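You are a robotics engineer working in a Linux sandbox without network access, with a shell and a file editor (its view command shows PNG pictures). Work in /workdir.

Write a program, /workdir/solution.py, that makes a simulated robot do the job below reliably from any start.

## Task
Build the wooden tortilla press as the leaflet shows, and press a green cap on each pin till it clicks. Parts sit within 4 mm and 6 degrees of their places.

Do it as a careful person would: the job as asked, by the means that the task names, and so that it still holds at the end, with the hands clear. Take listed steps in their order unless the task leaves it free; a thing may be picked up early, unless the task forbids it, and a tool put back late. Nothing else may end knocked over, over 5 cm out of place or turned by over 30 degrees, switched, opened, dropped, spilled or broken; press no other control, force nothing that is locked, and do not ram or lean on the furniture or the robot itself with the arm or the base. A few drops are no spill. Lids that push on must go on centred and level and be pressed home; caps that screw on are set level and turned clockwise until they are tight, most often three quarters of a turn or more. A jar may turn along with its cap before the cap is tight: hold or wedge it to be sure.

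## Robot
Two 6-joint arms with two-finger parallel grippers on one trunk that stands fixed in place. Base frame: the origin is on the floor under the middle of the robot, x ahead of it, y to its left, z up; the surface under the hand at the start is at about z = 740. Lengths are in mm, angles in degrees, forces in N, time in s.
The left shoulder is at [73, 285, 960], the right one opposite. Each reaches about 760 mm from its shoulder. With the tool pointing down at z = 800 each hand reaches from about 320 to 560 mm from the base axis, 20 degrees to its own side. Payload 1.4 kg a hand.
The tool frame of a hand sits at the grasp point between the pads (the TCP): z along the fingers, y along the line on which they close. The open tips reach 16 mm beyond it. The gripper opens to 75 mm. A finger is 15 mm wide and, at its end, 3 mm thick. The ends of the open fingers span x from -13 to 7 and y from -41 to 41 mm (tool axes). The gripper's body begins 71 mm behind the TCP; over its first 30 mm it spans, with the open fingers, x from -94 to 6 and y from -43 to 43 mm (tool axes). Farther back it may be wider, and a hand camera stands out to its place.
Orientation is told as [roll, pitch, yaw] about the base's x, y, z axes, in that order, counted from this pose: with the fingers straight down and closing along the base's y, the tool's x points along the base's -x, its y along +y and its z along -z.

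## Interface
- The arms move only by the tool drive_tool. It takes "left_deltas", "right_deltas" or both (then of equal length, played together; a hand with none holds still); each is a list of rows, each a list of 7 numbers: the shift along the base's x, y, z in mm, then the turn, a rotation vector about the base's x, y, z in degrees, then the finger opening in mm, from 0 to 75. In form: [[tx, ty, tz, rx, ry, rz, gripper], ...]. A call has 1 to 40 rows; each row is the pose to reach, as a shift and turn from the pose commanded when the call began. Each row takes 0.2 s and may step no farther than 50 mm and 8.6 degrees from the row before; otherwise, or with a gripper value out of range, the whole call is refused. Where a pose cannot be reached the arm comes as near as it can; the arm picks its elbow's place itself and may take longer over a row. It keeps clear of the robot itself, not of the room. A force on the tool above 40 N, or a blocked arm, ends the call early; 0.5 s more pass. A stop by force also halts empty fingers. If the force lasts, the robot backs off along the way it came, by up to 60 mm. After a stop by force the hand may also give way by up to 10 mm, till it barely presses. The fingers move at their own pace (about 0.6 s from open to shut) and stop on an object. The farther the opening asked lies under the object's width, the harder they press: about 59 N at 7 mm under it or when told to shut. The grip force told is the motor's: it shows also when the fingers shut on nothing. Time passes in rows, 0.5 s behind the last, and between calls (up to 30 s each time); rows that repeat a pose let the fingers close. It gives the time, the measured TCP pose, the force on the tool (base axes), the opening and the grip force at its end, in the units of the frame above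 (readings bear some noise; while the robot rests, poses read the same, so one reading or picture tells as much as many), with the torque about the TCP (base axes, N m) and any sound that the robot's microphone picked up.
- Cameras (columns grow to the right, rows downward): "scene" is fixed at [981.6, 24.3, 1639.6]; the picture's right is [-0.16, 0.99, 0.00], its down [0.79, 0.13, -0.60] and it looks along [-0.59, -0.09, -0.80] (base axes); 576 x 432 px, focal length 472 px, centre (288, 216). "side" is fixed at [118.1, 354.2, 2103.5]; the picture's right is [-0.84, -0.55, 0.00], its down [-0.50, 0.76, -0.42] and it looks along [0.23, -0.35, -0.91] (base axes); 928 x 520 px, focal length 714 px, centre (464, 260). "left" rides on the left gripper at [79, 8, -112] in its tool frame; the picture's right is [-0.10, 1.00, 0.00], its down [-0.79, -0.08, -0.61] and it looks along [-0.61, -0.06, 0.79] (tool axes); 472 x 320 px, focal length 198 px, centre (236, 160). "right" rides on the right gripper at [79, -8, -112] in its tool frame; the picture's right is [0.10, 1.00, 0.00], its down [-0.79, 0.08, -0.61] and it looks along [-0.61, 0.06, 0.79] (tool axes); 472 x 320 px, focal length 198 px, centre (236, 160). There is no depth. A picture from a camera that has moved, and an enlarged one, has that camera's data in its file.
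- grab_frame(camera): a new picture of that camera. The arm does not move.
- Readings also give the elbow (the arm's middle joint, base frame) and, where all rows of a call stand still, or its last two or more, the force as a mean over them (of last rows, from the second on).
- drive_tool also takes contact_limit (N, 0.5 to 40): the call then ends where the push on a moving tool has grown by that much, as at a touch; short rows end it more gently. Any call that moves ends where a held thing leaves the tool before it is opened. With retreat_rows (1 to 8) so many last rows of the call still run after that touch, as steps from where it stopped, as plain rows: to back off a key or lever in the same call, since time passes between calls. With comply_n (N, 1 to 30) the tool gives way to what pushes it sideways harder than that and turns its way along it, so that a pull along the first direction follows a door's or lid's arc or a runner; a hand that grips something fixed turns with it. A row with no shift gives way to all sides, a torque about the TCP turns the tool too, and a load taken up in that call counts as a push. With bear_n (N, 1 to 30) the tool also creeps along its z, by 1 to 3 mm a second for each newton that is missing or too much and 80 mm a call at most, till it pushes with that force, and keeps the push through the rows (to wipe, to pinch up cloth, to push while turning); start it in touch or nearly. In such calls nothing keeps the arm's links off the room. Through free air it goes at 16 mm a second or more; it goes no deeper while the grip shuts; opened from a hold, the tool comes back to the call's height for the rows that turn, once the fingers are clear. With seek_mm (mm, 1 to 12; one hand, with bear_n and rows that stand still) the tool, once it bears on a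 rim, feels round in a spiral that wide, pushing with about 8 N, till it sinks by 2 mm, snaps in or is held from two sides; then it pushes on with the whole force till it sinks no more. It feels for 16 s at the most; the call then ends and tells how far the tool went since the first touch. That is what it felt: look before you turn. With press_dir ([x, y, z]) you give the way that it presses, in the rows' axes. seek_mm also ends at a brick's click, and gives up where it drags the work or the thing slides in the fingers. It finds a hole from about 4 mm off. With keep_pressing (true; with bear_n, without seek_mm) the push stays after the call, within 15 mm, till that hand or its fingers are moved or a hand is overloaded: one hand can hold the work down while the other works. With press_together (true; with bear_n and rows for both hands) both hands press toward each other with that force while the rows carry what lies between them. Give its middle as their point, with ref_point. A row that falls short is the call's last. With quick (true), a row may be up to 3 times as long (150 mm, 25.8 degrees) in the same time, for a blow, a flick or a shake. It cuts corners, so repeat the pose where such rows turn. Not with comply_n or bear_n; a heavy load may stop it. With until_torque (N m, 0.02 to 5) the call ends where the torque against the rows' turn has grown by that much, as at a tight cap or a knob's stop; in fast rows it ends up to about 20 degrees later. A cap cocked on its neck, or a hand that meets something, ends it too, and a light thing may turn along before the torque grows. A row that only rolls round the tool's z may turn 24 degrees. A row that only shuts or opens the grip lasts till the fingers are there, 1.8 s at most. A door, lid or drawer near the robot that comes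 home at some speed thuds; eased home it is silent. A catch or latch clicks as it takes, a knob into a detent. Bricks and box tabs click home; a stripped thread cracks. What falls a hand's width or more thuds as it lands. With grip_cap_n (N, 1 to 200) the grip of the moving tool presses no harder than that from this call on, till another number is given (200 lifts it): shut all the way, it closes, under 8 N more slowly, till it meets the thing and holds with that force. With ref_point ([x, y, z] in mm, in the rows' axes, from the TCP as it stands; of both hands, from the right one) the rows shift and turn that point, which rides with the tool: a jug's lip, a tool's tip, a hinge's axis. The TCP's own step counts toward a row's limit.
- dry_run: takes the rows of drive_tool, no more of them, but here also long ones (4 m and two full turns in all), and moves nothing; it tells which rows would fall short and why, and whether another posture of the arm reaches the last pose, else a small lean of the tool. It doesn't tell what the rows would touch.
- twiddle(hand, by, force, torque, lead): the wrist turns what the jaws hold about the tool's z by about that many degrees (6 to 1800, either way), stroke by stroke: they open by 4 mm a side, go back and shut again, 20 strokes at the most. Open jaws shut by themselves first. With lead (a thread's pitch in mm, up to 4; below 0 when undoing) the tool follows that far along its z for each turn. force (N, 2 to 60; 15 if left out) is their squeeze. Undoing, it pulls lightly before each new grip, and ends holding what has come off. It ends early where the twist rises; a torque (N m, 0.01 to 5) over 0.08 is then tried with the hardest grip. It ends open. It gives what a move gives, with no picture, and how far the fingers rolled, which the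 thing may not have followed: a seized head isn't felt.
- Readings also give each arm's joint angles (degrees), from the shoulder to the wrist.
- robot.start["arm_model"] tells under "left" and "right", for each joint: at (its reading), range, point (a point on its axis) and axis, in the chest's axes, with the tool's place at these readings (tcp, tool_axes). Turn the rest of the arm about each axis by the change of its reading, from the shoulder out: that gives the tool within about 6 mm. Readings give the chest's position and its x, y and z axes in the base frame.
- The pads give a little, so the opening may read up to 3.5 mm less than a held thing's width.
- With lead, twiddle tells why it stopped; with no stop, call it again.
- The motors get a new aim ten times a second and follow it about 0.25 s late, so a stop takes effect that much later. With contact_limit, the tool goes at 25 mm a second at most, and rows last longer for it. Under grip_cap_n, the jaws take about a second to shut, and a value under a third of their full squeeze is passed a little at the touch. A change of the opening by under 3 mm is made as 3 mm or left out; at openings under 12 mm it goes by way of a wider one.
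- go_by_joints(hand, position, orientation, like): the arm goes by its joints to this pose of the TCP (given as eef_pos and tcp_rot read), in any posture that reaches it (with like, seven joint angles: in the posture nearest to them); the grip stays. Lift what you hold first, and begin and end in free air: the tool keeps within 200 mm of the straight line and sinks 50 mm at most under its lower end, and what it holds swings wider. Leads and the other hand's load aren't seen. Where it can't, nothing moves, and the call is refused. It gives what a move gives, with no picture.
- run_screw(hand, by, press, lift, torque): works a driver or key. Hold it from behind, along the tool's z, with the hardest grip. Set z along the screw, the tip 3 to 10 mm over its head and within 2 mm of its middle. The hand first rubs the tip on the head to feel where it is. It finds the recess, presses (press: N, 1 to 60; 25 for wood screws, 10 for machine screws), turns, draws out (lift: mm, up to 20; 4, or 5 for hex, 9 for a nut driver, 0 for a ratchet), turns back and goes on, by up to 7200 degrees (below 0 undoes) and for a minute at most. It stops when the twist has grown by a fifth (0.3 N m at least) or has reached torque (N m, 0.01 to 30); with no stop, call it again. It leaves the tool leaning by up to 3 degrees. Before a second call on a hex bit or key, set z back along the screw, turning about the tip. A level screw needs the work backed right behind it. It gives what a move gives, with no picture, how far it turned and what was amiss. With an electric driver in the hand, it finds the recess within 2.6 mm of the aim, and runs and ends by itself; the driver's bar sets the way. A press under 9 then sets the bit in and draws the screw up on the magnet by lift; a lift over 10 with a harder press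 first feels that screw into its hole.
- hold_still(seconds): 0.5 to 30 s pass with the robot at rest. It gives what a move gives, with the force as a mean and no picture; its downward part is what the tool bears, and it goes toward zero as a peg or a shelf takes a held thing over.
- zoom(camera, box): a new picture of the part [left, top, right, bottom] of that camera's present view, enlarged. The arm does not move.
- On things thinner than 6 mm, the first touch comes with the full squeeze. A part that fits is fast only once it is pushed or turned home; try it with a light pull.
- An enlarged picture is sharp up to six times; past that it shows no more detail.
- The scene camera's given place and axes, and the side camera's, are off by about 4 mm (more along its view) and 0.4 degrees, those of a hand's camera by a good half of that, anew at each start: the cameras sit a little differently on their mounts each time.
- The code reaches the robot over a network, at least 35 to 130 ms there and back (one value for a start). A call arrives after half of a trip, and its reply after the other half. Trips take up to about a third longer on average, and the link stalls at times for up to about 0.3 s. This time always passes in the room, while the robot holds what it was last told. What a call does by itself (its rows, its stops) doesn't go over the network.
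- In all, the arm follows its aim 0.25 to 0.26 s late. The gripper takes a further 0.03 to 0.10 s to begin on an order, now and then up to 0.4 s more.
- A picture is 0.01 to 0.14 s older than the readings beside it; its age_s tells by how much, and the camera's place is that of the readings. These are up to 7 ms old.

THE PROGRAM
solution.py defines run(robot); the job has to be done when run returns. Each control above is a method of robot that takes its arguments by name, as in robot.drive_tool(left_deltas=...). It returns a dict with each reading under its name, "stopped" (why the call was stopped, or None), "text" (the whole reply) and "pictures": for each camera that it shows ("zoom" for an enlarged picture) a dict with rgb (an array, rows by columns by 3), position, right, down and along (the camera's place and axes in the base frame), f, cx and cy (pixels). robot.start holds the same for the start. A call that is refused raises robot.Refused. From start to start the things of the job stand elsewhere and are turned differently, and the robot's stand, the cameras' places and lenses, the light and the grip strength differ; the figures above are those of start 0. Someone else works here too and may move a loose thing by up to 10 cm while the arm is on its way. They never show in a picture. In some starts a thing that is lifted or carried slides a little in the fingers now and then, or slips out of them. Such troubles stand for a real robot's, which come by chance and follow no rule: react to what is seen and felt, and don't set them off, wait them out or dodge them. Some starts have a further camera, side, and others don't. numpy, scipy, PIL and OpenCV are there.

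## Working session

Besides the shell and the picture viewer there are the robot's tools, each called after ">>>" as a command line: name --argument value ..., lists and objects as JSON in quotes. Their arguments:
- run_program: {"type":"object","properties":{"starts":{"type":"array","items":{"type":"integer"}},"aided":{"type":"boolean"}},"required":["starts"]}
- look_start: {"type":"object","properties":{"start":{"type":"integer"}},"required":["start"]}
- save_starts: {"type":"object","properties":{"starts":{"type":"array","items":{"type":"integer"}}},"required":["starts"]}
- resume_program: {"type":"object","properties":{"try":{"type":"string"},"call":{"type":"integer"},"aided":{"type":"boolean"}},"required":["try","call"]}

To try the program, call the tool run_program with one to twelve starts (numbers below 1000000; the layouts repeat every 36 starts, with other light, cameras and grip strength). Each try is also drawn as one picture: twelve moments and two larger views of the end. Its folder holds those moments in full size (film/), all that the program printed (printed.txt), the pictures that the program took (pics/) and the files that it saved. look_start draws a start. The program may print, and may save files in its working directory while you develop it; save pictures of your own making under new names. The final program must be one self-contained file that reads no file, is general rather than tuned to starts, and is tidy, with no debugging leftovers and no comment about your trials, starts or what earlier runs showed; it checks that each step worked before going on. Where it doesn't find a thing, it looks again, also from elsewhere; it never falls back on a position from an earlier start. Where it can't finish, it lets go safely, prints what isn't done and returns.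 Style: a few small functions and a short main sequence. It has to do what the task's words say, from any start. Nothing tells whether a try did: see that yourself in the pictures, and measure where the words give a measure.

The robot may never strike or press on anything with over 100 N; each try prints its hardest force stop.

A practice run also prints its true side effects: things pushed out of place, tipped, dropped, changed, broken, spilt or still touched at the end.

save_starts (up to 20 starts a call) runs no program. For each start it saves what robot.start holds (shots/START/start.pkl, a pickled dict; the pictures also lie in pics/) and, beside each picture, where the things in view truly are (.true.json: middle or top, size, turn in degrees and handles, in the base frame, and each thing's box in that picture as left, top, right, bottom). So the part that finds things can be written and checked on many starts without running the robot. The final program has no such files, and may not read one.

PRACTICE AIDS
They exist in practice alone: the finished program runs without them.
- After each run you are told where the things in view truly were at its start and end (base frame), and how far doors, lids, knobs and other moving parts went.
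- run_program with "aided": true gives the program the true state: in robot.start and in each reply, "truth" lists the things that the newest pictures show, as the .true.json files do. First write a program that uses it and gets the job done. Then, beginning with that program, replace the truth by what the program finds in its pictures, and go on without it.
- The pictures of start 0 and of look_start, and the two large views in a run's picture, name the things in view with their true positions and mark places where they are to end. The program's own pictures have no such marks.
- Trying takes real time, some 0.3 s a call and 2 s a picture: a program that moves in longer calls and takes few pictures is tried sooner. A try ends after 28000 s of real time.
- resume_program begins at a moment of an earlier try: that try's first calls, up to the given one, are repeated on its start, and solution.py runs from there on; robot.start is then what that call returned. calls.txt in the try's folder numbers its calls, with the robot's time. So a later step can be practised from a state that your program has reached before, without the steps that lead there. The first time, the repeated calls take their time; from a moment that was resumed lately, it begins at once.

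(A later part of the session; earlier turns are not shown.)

View /workdir/m.png

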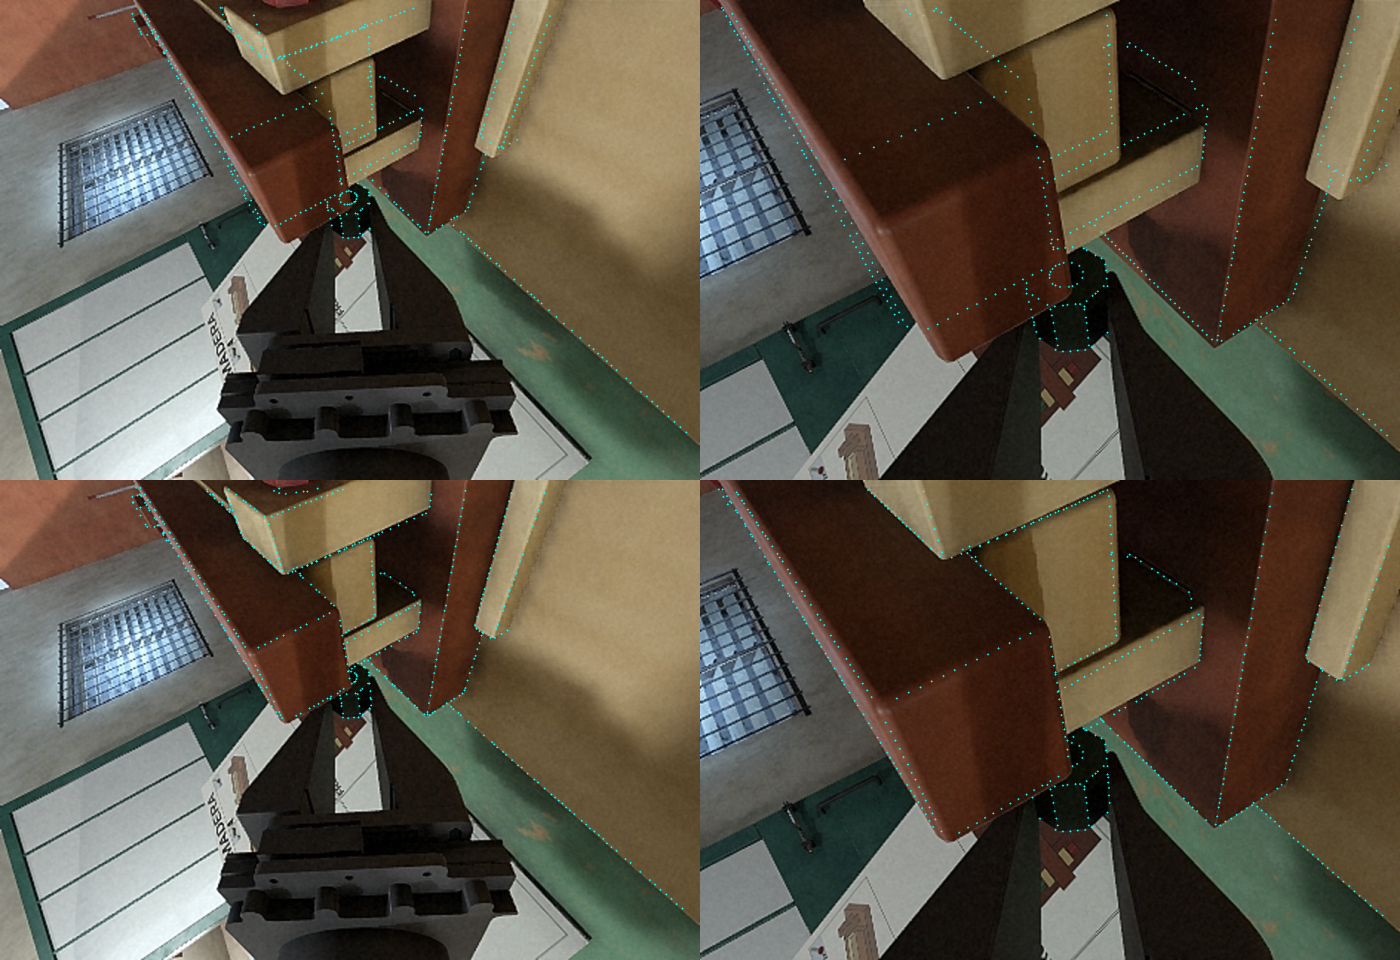

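```bash
cd /workdir && ls && wc -l lib/*.py && cat lib/d_arm.py
```

```text
__pycache__
an1.py
an2.py
an3.py
an4.py
an5.py
an6.py
an7.py
build.sh
cache
cal0.pkl
cal1.pkl
cal2.pkl
cal4.pkl
cal_test.py
cams0.pkl
ck.py
devlog.py
dimfit.py
dims.py
dry.py
ed.py
final.sh
final_v1.py
grip.py
kin0.py
lib
lib_v1
lib_v2
lib_v3
lib_v4
lib_v5
lib_v6
lib_v7
lib_v8
load.py
logtools.py
lst.py
m.png
m1.png
mkviews.py
mkworld.py
mont.py
nn.sh
par.sh
par2.sh
pics
pics.py
rect.py
runs
shots
showlog.py
solution.py
src
start0
t1.py
t10.py
t11.py
t12.py
t13.py
t14.py
t15.py
t16.py
t17.py
t18.py
t19.py
t2.py
t20.py
t21.py
t22.py
t23.py
t24.py
t25.py
t26.py
t27.py
t28.py
t29.py
t3.py
t30.py
t31.py
t32.py
t33.py
t34.py
t35.py
t36.py
t37.py
t38.py
t39.py
t4.py
t40.py
t41.py
t42.py
t43.py
t44.py
t45.py
t46.py
t47.py
t48.py
t49.py
t5.py
t50.py
t51.py
t52.py
t53.py
t54.py
t55.py
t56.py
t57.py
t58.py
t59.py
t6.py
t60.py
t61.py
t62.py
t63.py
t64.py
t65.py
t66.py
t67.py
t68.py
t69.py
t7.py
t70.py
t71.py
t72.py
t73.py
t74.py
t75.py
t76.py
t77.py
t78.py
t79.py
t8.py
t9.py
views
vis0.py
vw.py
xa.py
xb.py
xc.py
xcommon.py
xd.py
xe.py
xf.py
xg.py
xh.py
xi.py
xj.py
xk.py
xm.py
xn.py
   82 lib/a_geometry.py
   86 lib/b2_parts.py
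  118 lib/b_shapes.py
  189 lib/c_vision.py
  175 lib/d_arm.py
  101 lib/e_rig.py
  141 lib/f_motion.py
   81 lib/g_look.py
  224 lib/h_find.py
   65 lib/i_survey.py
  180 lib/j_plan.py
   85 lib/k_jobs.py
  152 lib/l_handle.py
  147 lib/m_cap.py
  112 lib/n_main.py
   12 lib/z_run.py
 1950 total
# ---------------------------------------------------------------- the arms

LOWER = np.array([-148, -88, 2, -88, 2, -118.])
UPPER = np.array([173, 118, 175, 88, 178, 118.])
FRICTION = np.array([0.28, 0.45, 0.3, 0.65, 0.68, 0.5])  # degrees by which a joint trails its aim
LOAD_FRICTION = np.array([0, 0.085, 0.07, 0.15, 0.15, 0])  # and by how many more for each N m
JUMP = np.array([0.06, 0.15, 0.25, 0.18, 0.15, 0.18])  # degrees by which a sticking joint misses a short step
STIFFNESS = np.array([80, 80, 80, 10, 10, 10]) * 1000 * RAD  # N mm for each degree
WRIST_TO_TOOL = pose((44, 0, 166.3))
LINK_SHAPES = {1: Shape([((-45, -50, -40), (45, 50, 305))], pitch=40), 2: Shape([((-100, -45, -35), (35, 45, 280))], pitch=40),
               3: Shape([((-70, -38, 35), (70, 38, 108)), ((-35, -45, -35), (35, 45, 40))], pitch=25),
               6: Shape([((-14, -14, -126), (78, 14, -108)), ((74, -21, -134), (100, 21, -103))])}
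OFFSET, DRIFT, SAG, PLAY, BASE, MOUNT = (slice(k, k + 6) for k in range(0, 36, 6))
DOUBTS = np.r_[1, 1, 1, 3, 3, 3, [0.08] * 6, 0.1, 0.2, 0.2, 0.5, 0.5, 0.5, [0.08] * 6,
               10, 10, 5, 0.7, 0.7, 0.7, 2.5, 2.5, 2.5, 0.3, 0.3, 0.3]


@functools.cache
def gripper_shape(width):
    boxes = [((-96, -52, -86), (9, 52, -58)), ((-92, -30, -140), (-14, 30, -86))]
    for back, front in itertools.pairwise((-58, -46, -37, -28, -20, -12, -6, 0, 5, 10, 13, 16)):
        heel = np.interp(back, (-51, -37, -22, 0, 16), (-93, -55, -40, -20, -7))
        thickness = np.interp(back, (-55, 0, 16), (27, 7, 3))
        boxes += [((heel, y, back), (7, y + thickness, front)) for y in (width / 2, -width / 2 - thickness)]
    return Shape(boxes)


def weight_torques(q):
    """Roughly what the arm's own weight asks of each joint, in N m."""
    upper, fore, hand = np.moveaxis(np.cumsum(q[..., 1:4], -1) * RAD, -1, 0)
    side = (q[..., 4] - 90) * RAD
    wrist = (1.07 + 0.55 * np.cos(side)) * np.sin(hand)
    elbow = wrist + 4.9 * np.sin(fore) - 1.4 * np.cos(fore)
    return np.stack([0 * side, elbow + 8.5 * np.sin(upper), elbow, wrist, 0.55 * np.cos(hand) * np.sin(side), 0 * side], -1)


def picture_pose(picture):
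    axes = np.array([picture['right'], picture['down'], picture['along']]).T
    return pose(picture['position'], rotvec(axes))


def leverage(T, frame, shift=np.zeros(3), turn=np.zeros(3)):
    """How the pose T moves, in its own axes, when a frame that carries it shifts and turns in that frame's axes."""
    D = inv(T) @ frame
    shift, turn = D[:3, :3] @ shift, D[:3, :3] @ turn
    return np.r_[shift + np.cross(D[:3, 3], turn) * RAD, turn]


class Arm:
    """One arm: its kinematics, and a running estimate of how far it truly is from what its motors read."""

    def __init__(self, name, start):
        self.name, self.sign = name, 1 if name == 'right' else -1
        self.stand = pose((60, -300 * self.sign, 960))
        self.axes = (self.sign * Z, Y, Y, Y, self.sign * X, self.sign * Z)
        self.errors, self.cov = np.zeros(36), np.diag(DOUBTS ** 2)
        self.mount = inv(self.told_pose(start)) @ picture_pose(start['pictures'][name])
        self.camera = Body(name)
        self.q = np.delete(start[name + '_joint angles'], 2)
        self.lean, self.drags, self.grip, self.held = np.zeros(6), np.zeros((2, 6)), 75.0, None
        self.read(start)
        self.aim, self.adrift = self.q, False

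    def told_pose(self, reply):
        T = pose(reply[self.name + '_eef_pos'])
        T[:3, :3] = Rotation.from_euler('xyz', reply[self.name + '_tcp_rot'], degrees=True).as_matrix() * (-1, 1, -1)
        return T

    def frames(self, q, stand):
        """The frames of the six joints and of the tool."""
        shifts = ((0, 0, 0), (20, 0, 0), (0, 0, 264), (-60, 0, 245), (0, 0, 74), (0, 0, 0))
        angles = np.moveaxis(q - (0, 0, 0, 0, 90, 0), -1, 0)
        steps = [pose(shift, np.multiply.outer(angle, axis)) for shift, angle, axis in zip(shifts, angles, self.axes)]
        return list(itertools.accumulate([stand, *steps, WRIST_TO_TOOL], np.matmul))[1:]

    def ideal_tool(self, q):
        return self.frames(q, self.stand)[-1]

    def bend(self, q):
        """True joint angles less the read ones."""
        e = self.errors
        return e[OFFSET] + e[DRIFT] + e[SAG] * weight_torques(q) + e[PLAY] * self.lean

    def true_stand(self):
        return nudge(self.stand, self.errors[BASE])

    def true_frames(self, q):
        return self.frames(q + self.bend(q), self.true_stand())

    def jacobian(self, frames, T):
        return np.array([leverage(T, frame, turn=axis) for frame, axis in zip(frames, self.axes)]).T

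    def solve(self, T):
        """Joint readings at which the tool truly stands at the pose(s) T; NaN where it cannot."""
        W = inv(self.true_stand()) @ T @ inv(WRIST_TO_TOOL)
        x, y, z = np.moveaxis(W[..., :3, 3], -1, 0)
        swing = np.arctan2(y, x)
        M = spin(Z, -swing / RAD) @ W
        pitch = np.arctan2(M[..., 0, 2], M[..., 2, 2]) % (2 * np.pi)
        out, up, forearm = np.hypot(x, y) - 20 - 74 * np.sin(pitch), z - 74 * np.cos(pitch), np.hypot(60, 245)
        cosine = (out ** 2 + up ** 2 - 264 ** 2 - forearm ** 2) / (2 * 264 * forearm)
        fold = np.arccos(np.clip(cosine, -1, 1))
        shoulder = np.arctan2(out, up) - np.arctan2(forearm * np.sin(fold), 264 + forearm * cosine)
        elbow = fold + np.arctan2(60, 245)
        q = np.stack([self.sign * swing, shoulder, elbow, pitch - shoulder - elbow,
                      np.pi / 2 - self.sign * np.arcsin(np.clip(M[..., 1, 2], -1, 1)),
                      self.sign * np.arctan2(M[..., 1, 0], M[..., 1, 1])], -1) / RAD
        return np.where(np.abs(cosine)[..., None] < 1, q - self.bend(q), np.nan)

    def read(self, reply):
        """Takes in a reply's readings; the tool's read pose refines the rounded joint angles."""
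        q = np.delete(reply[self.name + '_joint angles'], 2)
        frames = self.frames(q, self.stand)
        rows = np.vstack([np.eye(6), self.jacobian(frames, frames[-1]) * np.repeat([[0.4], [1]], 3, 0)])
        miss = gap(frames[-1], self.told_pose(reply)) * np.repeat([0.4, 1], 3)
        q = q + np.linalg.lstsq(rows, np.r_[np.zeros(6), miss], rcond=None)[0]
        keep = np.ones(36)
        keep[DRIFT] = np.exp(-norm(q - self.q) / 25)
        self.errors, self.cov = self.errors * keep, self.cov * np.outer(keep, keep) + np.diag(DOUBTS ** 2 * (1 - keep ** 2))
        self.lean = np.where(np.abs(q - self.q) > 0.15, np.sign(q - self.q), self.lean)
        self.q, self.width = q, reply[self.name + '_width']
        self.told = reply[self.name + '_eef_pos'], reply[self.name + '_tcp_rot']
        self.predict()

    def predict(self):
        frames = self.true_frames(self.q)
        self.tool = frames[-1]
        self.expected = self.camera.local = nudge(self.tool @ self.mount, self.errors[MOUNT])
        J, stand = self.jacobian(frames, self.expected), self.true_stand()
        base = np.array([leverage(self.expected, stand, unit6[:3], unit6[3:]) for unit6 in np.eye(6)]).T
        self.slopes = np.hstack([J, J, J * weight_torques(self.q), J * self.lean, base, np.eye(6)])
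        self.camera.cov = self.slopes @ self.cov @ self.slopes.T + spread(0.1, 0.02)

    def expect(self, T):
        """Sets the camera to about where a picture shows it; a surprise is put down to the present posture."""
        self.predict()
        miss = gap(self.expected, T)
        self.cov[DRIFT, DRIFT] += np.diag(DOUBTS[DRIFT] ** 2) * max(0, miss @ inv(self.camera.cov) @ miss - 16)
        self.predict()
        self.camera.local = T

    def learn(self):
        """Passes what the pictures told of the camera's pose on to the estimate of the errors."""
        before = self.slopes @ self.cov @ self.slopes.T + spread(0.1, 0.02)
        gain = self.cov @ self.slopes.T @ inv(before)
        self.errors = self.errors + gain @ gap(self.expected, self.camera.local)
        self.cov = self.cov - gain @ (before - self.camera.cov) @ gain.T
        self.predict()

    def solids(self, q=None, width=None):
        """The gripper and the links, at one posture or at many."""
        frames = self.true_frames(self.q if q is None else q)
        hand = Body(self.name, gripper_shape(round(self.width if width is None else width)), frames[-1])
        return [hand] + [Body(self.name, shape, frames[k]) for k, shape in LINK_SHAPES.items()]

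    def lag(self, q, way):
        """By how much the joints trail their aims when they go that way, from -1 to 1."""
        learnt = self.drags[0] * (1 - way) / 2 + self.drags[1] * (1 + way) / 2
        return way * (FRICTION + LOAD_FRICTION * np.abs(weight_torques(q))) + learnt

    def give(self, q, force, tip):
        """How far beyond q the soft joints must aim to push with a force at the tip, and to bear the load."""
        frames = self.true_frames(q)
        loads = [(force, frames[-1] @ tip)]
        if self.held:
            loads.append((self.held.weight * Z, frames[-1] @ self.grasp()))
        torques = sum(np.stack([np.sum(np.cross(T[..., :3, 3] - frame[..., :3, 3], push) * (frame[..., :3, :3] @ axis), -1)
                                for frame, axis in zip(frames, self.axes)], -1) for push, T in loads)
        return torques / STIFFNESS

    def grasp(self):
        """The held part's pose in the tool's frame."""
        return inv(self.tool) @ self.held.T
```

```bash
cd /workdir && cat lib/n_main.py lib/z_run.py
```

```text
# ---------------------------------------------------------------- the job

def fit_part(rig, job):
    """Fetches a part and puts it in the job's place; a cap is pressed on while the other hand backs its pin."""
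    if job.name == 'cap':
        make_room(rig, job)
    move = bring(rig, job)
    fitting = Fitting(rig, job, move)
    fitting.hover()
    if job.name == 'cap':
        other, backing = brace(rig, job.hosts[0], job.hosts[0].part, [rig.other(move.arm)])
        fitting.insert(4, 5)
        press(fitting, other, backing)
        release(rig, move.arm)
        release(rig, other)
    else:
        fitting.insert(max(0.8, job.left(rig, move.target) - 2.5), 12)
        release(rig, move.arm)
    confirm(rig, move.arm, move.part, spread(1.5, 1.5), None, job.supports(rig))


def push_home(rig, job):
    """Slides a pin home that is through both posts but stands out."""
    for pin in job.candidates(rig):
        if pin.name == 'pin' and not rig.holder(pin) and job.engages(rig, pin) and job.left(rig, pin.T) < 24:
            for arm in rig.arms:
                park(rig, arm)
            arm, _ = brace(rig, job, pin, rig.arms[::-1] if job.place[1] > 0 else rig.arms)
            rig.busy = pin
            release(rig, arm)
            confirm(rig, arm, pin, spread(2.5, 2.5), None, job.supports(rig))


def draw_back(rig, job, arm):
    """Gets a hand out of the work, with the part that it still holds, unless that is a cap which has clicked."""
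    if arm.held and arm.width > 5 and not (job.name == 'cap' and rig.clicked()):
        if job.engages(rig, arm.held):
            glide(rig, arm, moved(arm.tool, job.way_out(rig, arm.held.T)))
    elif arm.held or room_along(rig, arm, arm.q[None])[0] < 6:
        release(rig, arm)


def recover(rig, job):
    """After a setback, frees the hands, and has the part looked for again that they were busy with."""
    for arm in sorted(rig.arms, key=lambda arm: arm.held is None):
        draw_back(rig, job, arm)
    part = rig.busy
    if part and (arm := rig.holder(part)):
        remeasure(rig, arm, part, 3 * slippage(arm))
    elif part:
        for arm in rig.arms:
            rise(rig, arm)
        part.hunches = [part.T, job.seat(rig) @ inv(job.nearest_turn(rig, part))]
        part.local = rig.busy = None


def complete(rig, job):
    """Does one step of the leaflet; after a setback, tries again in another way."""
    rig.heard, rig.busy = [], None
    for rig.setbacks in range(10):
        try:
            note('JOB', job.name, job.place, rig.setbacks)
            rig.laundry.local = moved(rig.table.T, -10 * max(0, rig.setbacks - 2) * Z)
            if rig.setbacks:
                recover(rig, job)
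            find_parts(rig)
            for action in (push_home, fit_part, push_home):
                if not job.check(rig):
                    action(rig, job)
            if job.check(rig):
                return
        except (Setback, rig.robot.Refused, ValueError) as trouble:
            note('SETBACK', trouble, *([__import__('traceback').format_exc()] if isinstance(trouble, ValueError) else []))
            print(f'{job.name}: {trouble}')
    raise Setback(f'the {job.name} could not be fitted')


def next_job(rig, jobs):
    """The next step of the leaflet; of the posts, those that stand upright go first."""
    left = [job for job in jobs if job.part is None]
    easy = [job for job in left if 'post' in job.name and any(abs(part.T[2, 2]) > 0.9 for part in job.candidates(rig))]
    return (easy or left or [None])[0]


def set_aside(rig, job, arm):
    """Puts down what the arm holds on a free place that it can reach; if need be, lets go just above it."""
    part, grip = arm.held, inv(arm.grasp())
    places = resting_places(rig, part, job.turns, 600)
    for T in np.vstack([moved(places, height * Z) for height in (0, 10, 25)]):
        if np.isfinite(strain(arm.solve(T @ grip))) and crowding(rig, arm, part, T @ grip, arm.width, LIFT) < 1.5:
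            return put_down(rig, arm, T)


def stand_clear(rig, job):
    """Frees the hands and takes them away from the work."""
    for arm in rig.arms * 3:
        with contextlib.suppress(Setback, rig.robot.Refused, ValueError):
            draw_back(rig, job, arm)
            if arm.held:
                set_aside(rig, job, arm)
            park(rig, arm)


def tidy_up(rig, job):
    """Slides the board back, if it has been moved, and leaves the hands clear."""
    for rig.setbacks in range(4):
        stand_clear(rig, job)
        with contextlib.suppress(Setback, rig.robot.Refused, ValueError):
            slide_board(rig, STILL)
    stand_clear(rig, job)


def run(robot):
    rig, jobs = Rig(robot), leaflet_steps()
    try:
        find_stage(rig)
        while job := next_job(rig, jobs):
            complete(rig, job)
    except (Setback, robot.Refused) as trouble:
        print(f'Stopped: {trouble}.')
    left = [job for job in jobs if job.part is None]
    if rig.stage.local is not None:
        tidy_up(rig, (left or jobs)[0])
    print('Not fitted: ' + ', '.join(job.name for job in left) if left else 'The press is built, and both caps clicked.')
```

```bash
cd /workdir && cat lib/e_rig.py lib/f_motion.py lib/g_look.py
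```

```text
# ---------------------------------------------------------------- driving and looking

class Rig:
    """The robot with its two arms, its fixed cameras, and the things that it knows of."""

    def __init__(self, robot):
        self.robot, self.heard, self.setbacks, self.busy = robot, [], 0, None
        self.left, self.right = self.arms = [Arm(name, robot.start) for name in ('left', 'right')]
        self.lenses = robot.start['pictures']
        self.fixed = [Body(name, None, picture_pose(picture), spread(4, 0.4))
                      for name, picture in self.lenses.items() if name not in ('left', 'right')]
        self.stage, self.parts = Part('stage', stage_shape(), DARK, [0 * X]), make_parts()
        self.furniture, self.keep_out, self.table, self.laundry = [], [], None, None

    def other(self, arm):
        return self.left if arm is self.right else self.right

    def holder(self, part):
        return next((arm for arm in self.arms if arm.held is part), None)

    def placed(self):
        return [part for part in self.parts if part.local is not None]

    def things(self):
        return self.furniture + self.keep_out + [self.stage] + self.placed()

    def obstacles(self, arm):
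        return [thing for thing in self.things() if thing is not arm.held] + self.other(arm).solids()

    def clicked(self):
        return any('snap' in line or 'click' in line for line in self.heard)

    def hear(self, reply):
        self.heard += [line for line in reply['text'].splitlines() if line.startswith('heard')]
        if 'heard' in reply['text']: note('TEXT', [l for l in reply['text'].splitlines() if 'heard' in l])
        return reply

    def take(self, reply):
        for arm in self.arms:
            arm.read(reply)
        return self.hear(reply)

    def drive(self, paths, **options):
        """Plays lists of joint aims, one for each arm that is to move."""
        length = max(map(len, paths.values()))
        paths = {arm: np.array([arm.aim, *path] + [path[-1]] * (length - len(path))) for arm, path in paths.items()}
        splits = np.ceil(np.max([stride(arm, path, 46, 8) for arm, path in paths.items()], 0) + 1e-6)
        marks = np.concatenate([k + np.arange(1, n + 1) / n for k, n in enumerate(splits)])
        for first in range(0, len(marks), 40):
            rows = {}
            for arm, path in paths.items():
                aims = np.array([np.interp(marks[first:first + 40], range(length + 1), joint) for joint in path.T]).T
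                start, poses = arm.ideal_tool(arm.aim), arm.ideal_tool(aims)
                rows[arm.name + '_deltas'] = np.c_[poses[:, :3, 3] - start[:3, 3], rotvec(poses @ inv(start)),
                                                   np.full(len(aims), arm.grip)].tolist()
                arm.aim = aims[-1]
            reply = self.take(self.robot.drive_tool(**rows, **options))
            if reply['stopped'] or 'out of reach' in reply['text']:
                note('STOPPED', reply['stopped'], [line for line in reply['text'].split('\n') if not line.startswith(('left_', 'right_', 'chest'))])
                for arm in self.arms if reply['stopped'] else paths:
                    arm.aim, arm.adrift = arm.q, arm in paths
                for arm in paths:
                    self.regain(arm)
                raise Setback(reply['stopped'] or 'a move fell short')

    def regain(self, arm):
        """A call that ends early leaves the arm's aim in doubt; makes it aim at where it is, if the robot agrees."""
        with contextlib.suppress(self.robot.Refused):
            aim, (position, orientation) = arm.q, arm.told
            self.take(self.robot.go_by_joints(hand=arm.name, position=list(position), orientation=list(orientation)))
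            arm.aim, arm.adrift = aim, False

    def blockers(self, camera):
        return [body for arm in self.arms for body in arm.solids()[:1 if arm.camera is camera else None]]

    def snap(self, camera, point=None, span=None):
        """A view from the camera; with a span, enlarged to show about that many mm around the point."""
        blockers = self.blockers(camera)
        if span is None:
            return View(self.hear(self.robot.grab_frame(camera=camera.name))['pictures'][camera.name], camera, blockers)
        whole = View(self.lenses[camera.name], camera)
        (pixel,), (depth,) = whole.project(point[None])
        half = whole.size / 2 * np.clip(span * whole.f / depth / whole.size[1], 1 / 6, 1)
        pixel = np.clip(pixel, half, whole.size - half)
        box = np.round(np.r_[pixel - half, pixel + half]).tolist()
        return View(self.hear(self.robot.zoom(camera=camera.name, box=box))['pictures']['zoom'], camera, blockers)


def stride(arm, postures, shift, turn):
    """How many times that shift or turn the tool moves from each posture to the next."""
    poses = arm.ideal_tool(postures)
    moves = gap(poses[:-1], poses[1:])
    return np.maximum(norm(moves[:, :3], axis=1) / shift, norm(moves[:, 3:], axis=1) / turn)


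def steps(arm, start, end, shift=35, turn=7):
    """Postures from start to end, at most that many mm and degrees apart."""
    count = int(8 * stride(arm, np.linspace(start, end, 9), shift, turn).max()) + 1
    return list(np.linspace(start, end, count + 1)[1:])


# ---------------------------------------------------------------- moving

PARKED = np.array([-25, -10, 100, 70, 90, 0.])
STILL, HERE = np.zeros(3), np.eye(4)
TRUNK = Shape([((-95, -440, 798), (157, 440, 855))] + [((20, y - 40, 855), (100, y + 40, 1000)) for y in (-300, 300)], pitch=999)


def clearance(movers, obstacles, most=30.0):
    """The least distance between the movers, at each of their many poses, and the obstacles."""
    least = np.full(len(movers[0].local), most)
    for mover in movers:
        skin, middle, half = mover.shape.skin, mover.shape.middle, mover.shape.half
        for body in obstacles:
            local = inv(body.T) @ mover.local
            centres, extents = carry(local, [middle])[:, 0], np.abs(local[:, :3, :3]) @ half
            for low, high in body.shape.boxes:
                near = np.maximum(low - centres - extents, centres - extents - high).max(1) < least
                if near.any():
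                    points = np.float32(local[near, :3, :3]) @ np.float32(skin.T) + np.float32(local[near, :3, 3:])
                    apart = np.maximum(np.float32(low)[:, None] - points, points - np.float32(high)[:, None])
                    least[near] = np.minimum(least[near], apart.max(1).min(1))
    return least


def strain(q):
    """How near postures are to the joints' limits and to a stretched elbow; infinite if too near."""
    room = np.nan_to_num(np.minimum(q - LOWER - (0, 0, 20, 0, 0, 0), UPPER - q))
    return np.where(room.min(-1) > 6, np.exp(np.minimum(6 - room, 0) / 10).sum(-1), np.inf)


def room_from_robot(arm, postures, width, load=()):
    """The room between the hand and the rest of the robot, as it truly is and as the robot itself reckons it."""
    hand, upper_arm, forearm, wrist, camera = arm.solids(np.vstack([postures, postures - arm.bend(postures)]), width)
    folded = [Body('', body.shape, inv(upper_arm.local) @ body.local) for body in (hand, camera)]
    trunk = Body('trunk', TRUNK, arm.true_stand() @ inv(arm.stand))
    room = np.minimum(clearance([hand, forearm, wrist, camera], [trunk], 45.0),
                      clearance(folded, [Body('', upper_arm.shape, HERE)], 45.0) + 4)
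    room = (room.reshape(2, -1) - [[4], [11]]).min(0)
    return np.minimum(room, clearance(load, [trunk])) if load else room


def room_along(rig, arm, postures):
    width = max(arm.width, arm.grip)
    solids = arm.solids(postures, width)
    load = [Body('load', arm.held.shape, solids[0].local @ arm.grasp())] if arm.held else []
    return np.minimum(clearance(solids + load, rig.obstacles(arm)), room_from_robot(arm, postures, width, load))


def route(rig, arm, goal):
    """Joint aims that take the arm to the goal, well clear of everything."""
    ends = np.array([arm.q, goal])
    end_room, end_tools = room_along(rig, arm, ends), arm.true_frames(ends)[-1]
    for attempt in range(500):
        size, chance, care = min(attempt, 60) ** 0.5, attempt > 3, 1 - attempt / 600
        above = arm.solve(moved(end_tools, size * (7 * Z + chance * RANDOM.normal(0, 3, (2, 3)))))
        vias = ends + size * (chance * RANDOM.normal(0, 2, (2, 6)) + (0, -7, 0, 5, 0, 0))
        stops = np.array([arm.q, above[0], *vias, above[1], goal])
        wanted = np.isfinite(strain(stops)) & (attempt > 0) & (RANDOM.random(6) > 0.3 * chance)
        legs = list(itertools.pairwise([arm.q, *stops[1:-1][wanted[1:-1]], goal]))
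        path = np.array([q for leg in legs for q in steps(arm, *leg, 15, 4)])
        away = norm((arm.true_frames(path)[-1][:, None] - end_tools)[..., :3, 3], axis=-1)
        if (room_along(rig, arm, path) >= np.minimum((end_room - 3 + 0.15 * care * away).min(1), 25 * care)).all():
            return [q for leg in legs for q in steps(arm, *leg)]
    raise Setback(f'no free way for the {arm.name} arm')


def travel(rig, arm, goal):
    """Goes round all obstacles to a posture, and eases into it."""
    if np.isnan(goal).any():
        raise Setback(f'out of the {arm.name} arm\'s reach')
    path = np.array([arm.q, *route(rig, arm, goal)])
    last = np.linspace(path[-2], goal, 11)[[5, 8, 9, 10]]
    play(rig, arm, np.vstack([path[1:-1], last]))
    if arm.adrift and not arm.held:
        rig.regain(arm)


def aims_for(arm, postures, force=STILL, tip=HERE):
    """Aims that make the joints pass through the postures in spite of friction and load."""
    ahead = postures[np.minimum(np.arange(len(postures)) + 1, len(postures) - 1)]
    behind = np.vstack([arm.q, arm.q, postures])[:len(postures)]
    lags = arm.lag(postures, np.clip((ahead - behind) / 0.12, -1, 1))
    return np.clip(postures + lags + arm.give(postures, force, tip), LOWER + 3, UPPER - 3)


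def play(rig, arm, postures, force=STILL, tip=HERE):
    """Goes through the postures, and learns from the last stretch how far the joints trail."""
    if np.isnan(postures).any():
        raise Setback(f'out of the {arm.name} arm\'s reach')
    stretch = postures[-1] - np.vstack([arm.q, postures])[-6:][0]
    rig.drive({arm: aims_for(arm, postures, force, tip)})
    arm.drags += 0.25 * np.clip(postures[-1] - arm.q, -0.6, 0.6) * (np.outer((-1, 1), stretch) > 2)


def glide(rig, arm, target, tip=HERE, force=STILL, pace=5.0):
    """Moves the tip (a frame riding on the tool) straight to the target, by about pace mm a row."""
    start = arm.tool @ tip
    way = gap(start, target)
    count = int(max(norm(way[:3]), 3 * norm(way[3:])) / pace) + 2
    shares = np.r_[0.02, np.arange(1, count) / (count - 0.6), 1]
    play(rig, arm, arm.solve(nudge(start, np.outer(shares, way)) @ inv(tip)), force, tip)


def creep(rig, arm, target, tip, within, force=STILL):
    """A short step toward the target, by those of the sticky joints that are likeliest to bring the tip within the bounds."""
    here, within = arm.tool @ tip, np.array(within)
    miss, slopes = gap(here, target) / within, arm.jacobian(arm.true_frames(arm.q), here) / within[:, None]
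    used = grid(*[(0, 1)] * 6)[1:]
    changes = np.linalg.pinv(slopes * used[:, None]) @ miss * used
    scatter = used * JUMP * norm(slopes, axis=0) * np.where(changes * arm.lean < 0, 1.5, 1)
    change = changes[np.argmin(norm(miss - changes @ slopes.T, axis=1) ** 2 + norm(scatter, axis=1) ** 2)]
    change = change / max(1, np.abs(change).max() / 6)
    way, rest = np.sign(change), arm.q + arm.give(arm.q, STILL, tip)
    lag = np.where(way * (arm.aim - rest - arm.lag(arm.q, way)) > 0, arm.aim - rest, arm.lag(arm.q, way))
    lag = np.clip(lag, arm.lag(arm.q, -1) - 0.6, arm.lag(arm.q, 1) + 0.6)
    aim = np.clip(arm.q + arm.give(arm.q, force, tip) + lag + change, LOWER + 3, UPPER - 3)
    rig.drive({arm: aim - np.outer((0.8, 0.5, 0.25, 0), change)})


def settle(rig, arm, target, tip, within):
    """Creeps up on the target till the tip is within the bounds."""
    for _ in range(7):
        if (np.abs(gap(arm.tool @ tip, target)) >= within).any():
            creep(rig, arm, target, tip, within)


def set_grip(rig, arm, opening):
    arm.grip = float(min(opening, 75))
    rig.drive({arm: [arm.aim] * 4})


def park(rig, arm):
    if norm(arm.q - PARKED) > 10:
        travel(rig, arm, PARKED)


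def rise(rig, arm):
    if arm.tool[2, 3] < rig.stage.T[2, 3] + 200:
        travel(rig, arm, arm.q - (0, 20, 0, 0, 0, 0))


# ---------------------------------------------------------------- looking

def take_bearings(rig, views):
    """Places a camera whose pose is still doubtful by the bed and the board."""
    camera, solids = views[0].camera, [rig.stage] + rig.placed()
    start, doubt = camera.local, camera.cov
    swivel(views[0], [rig.stage])
    camera.cov = spread(np.sqrt(np.diag(doubt)[:3]) + 5, 1)
    fit(views[:1], [rig.stage], [camera], solids)
    camera.cov = spread(3, 0.5)
    share, count = agreement(fit(views, [rig.stage], [camera], solids, (0.5, 0.1)), rig.stage)
    if share > 0.55 and count > 100:
        camera.cov = inv(inv(camera.cov) + inv(doubt))
        return True
    camera.local, camera.cov = start, doubt
    return False


def observe(rig, views, parts=()):
    """Fits the cameras and the given parts to the views; returns the agreement for each view and body."""
    cameras = list(dict.fromkeys([view.camera for view in views] + [part.parent for part in parts if part.parent]))
    found = fit(views, [rig.stage, *parts], cameras + list(parts), [rig.stage] + rig.placed())
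    for arm in rig.arms:
        if arm.camera in cameras:
            arm.learn()
    for camera in rig.fixed:
        if camera in cameras:
            camera.cov = camera.cov + spread(0.1, 0.01)
    return found


def sight(rig, camera, points):
    """The share of the points that the camera can see now."""
    view = View(rig.lenses[camera.name], camera)
    solids = [rig.stage] + rig.placed() + rig.blockers(camera)
    return np.mean(view.holds(*view.project(points)) & (first_hit(camera.T[:3, 3], points, solids, 1) > 0.97))


def fixed_views(rig, point, span):
    """Enlarged views of the point from those fixed cameras that see it."""
    around = point + grid((-20, 20), (-20, 20), (10, 30))
    return [rig.snap(camera, point, span) for camera in rig.fixed if sight(rig, camera, around) > 0.4]


def vantage(rig, arm, point, distance, side=Z):
    """The cost and the posture from which the arm's camera sees the point best, from about that side."""
    back = unit(side + RANDOM.normal(0, 0.5, (1500, 3)))
    right = unit(np.cross(back, RANDOM.normal(size=back.shape)))
    eyes = pose(point + back * distance * RANDOM.uniform(0.9, 1.2, (len(back), 1)))
    eyes[:, :3, :3] = np.stack([right, np.cross(right, back), -back], -1)
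    postures = arm.solve(eyes @ spin(X, -17) @ inv(arm.mount))
    costs = strain(postures) + 4 * (1 - back @ unit(side)) + np.nan_to_num(norm(postures - arm.q, axis=1)) / 150
    best = np.argsort(costs)[:min(60, np.isfinite(costs).sum())]
    for k in best[room_along(rig, arm, postures[best]) > 25] if len(best) else ():
        if first_hit(eyes[k, :3, 3], point[None], rig.placed() + rig.other(arm).solids())[0] > 0.85:
            return costs[k], postures[k]
    return np.inf, None


def overview(rig, point, span, distance=340, side=Z, arms=None):
    """Views of the surroundings of a point from the better placed of the arms, fit to keep."""
    offers = [(*vantage(rig, arm, point, distance, side), arm) for arm in arms or rig.arms]
    _, posture, arm = min(offers, key=lambda offer: offer[0])
    if posture is None:
        return []
    try:
        travel(rig, arm, posture)
    except Setback:
        return []
    views = [rig.snap(arm.camera), rig.snap(arm.camera, point, span)]
    if np.diag(arm.camera.cov)[3:].max() < 0.6:
        observe(rig, views)
    elif take_bearings(rig, views):
        arm.learn()
    else:
        return []
    for view in views:
        view.camera = Body(arm.name, None, arm.camera.T, arm.camera.cov)
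    return views
```

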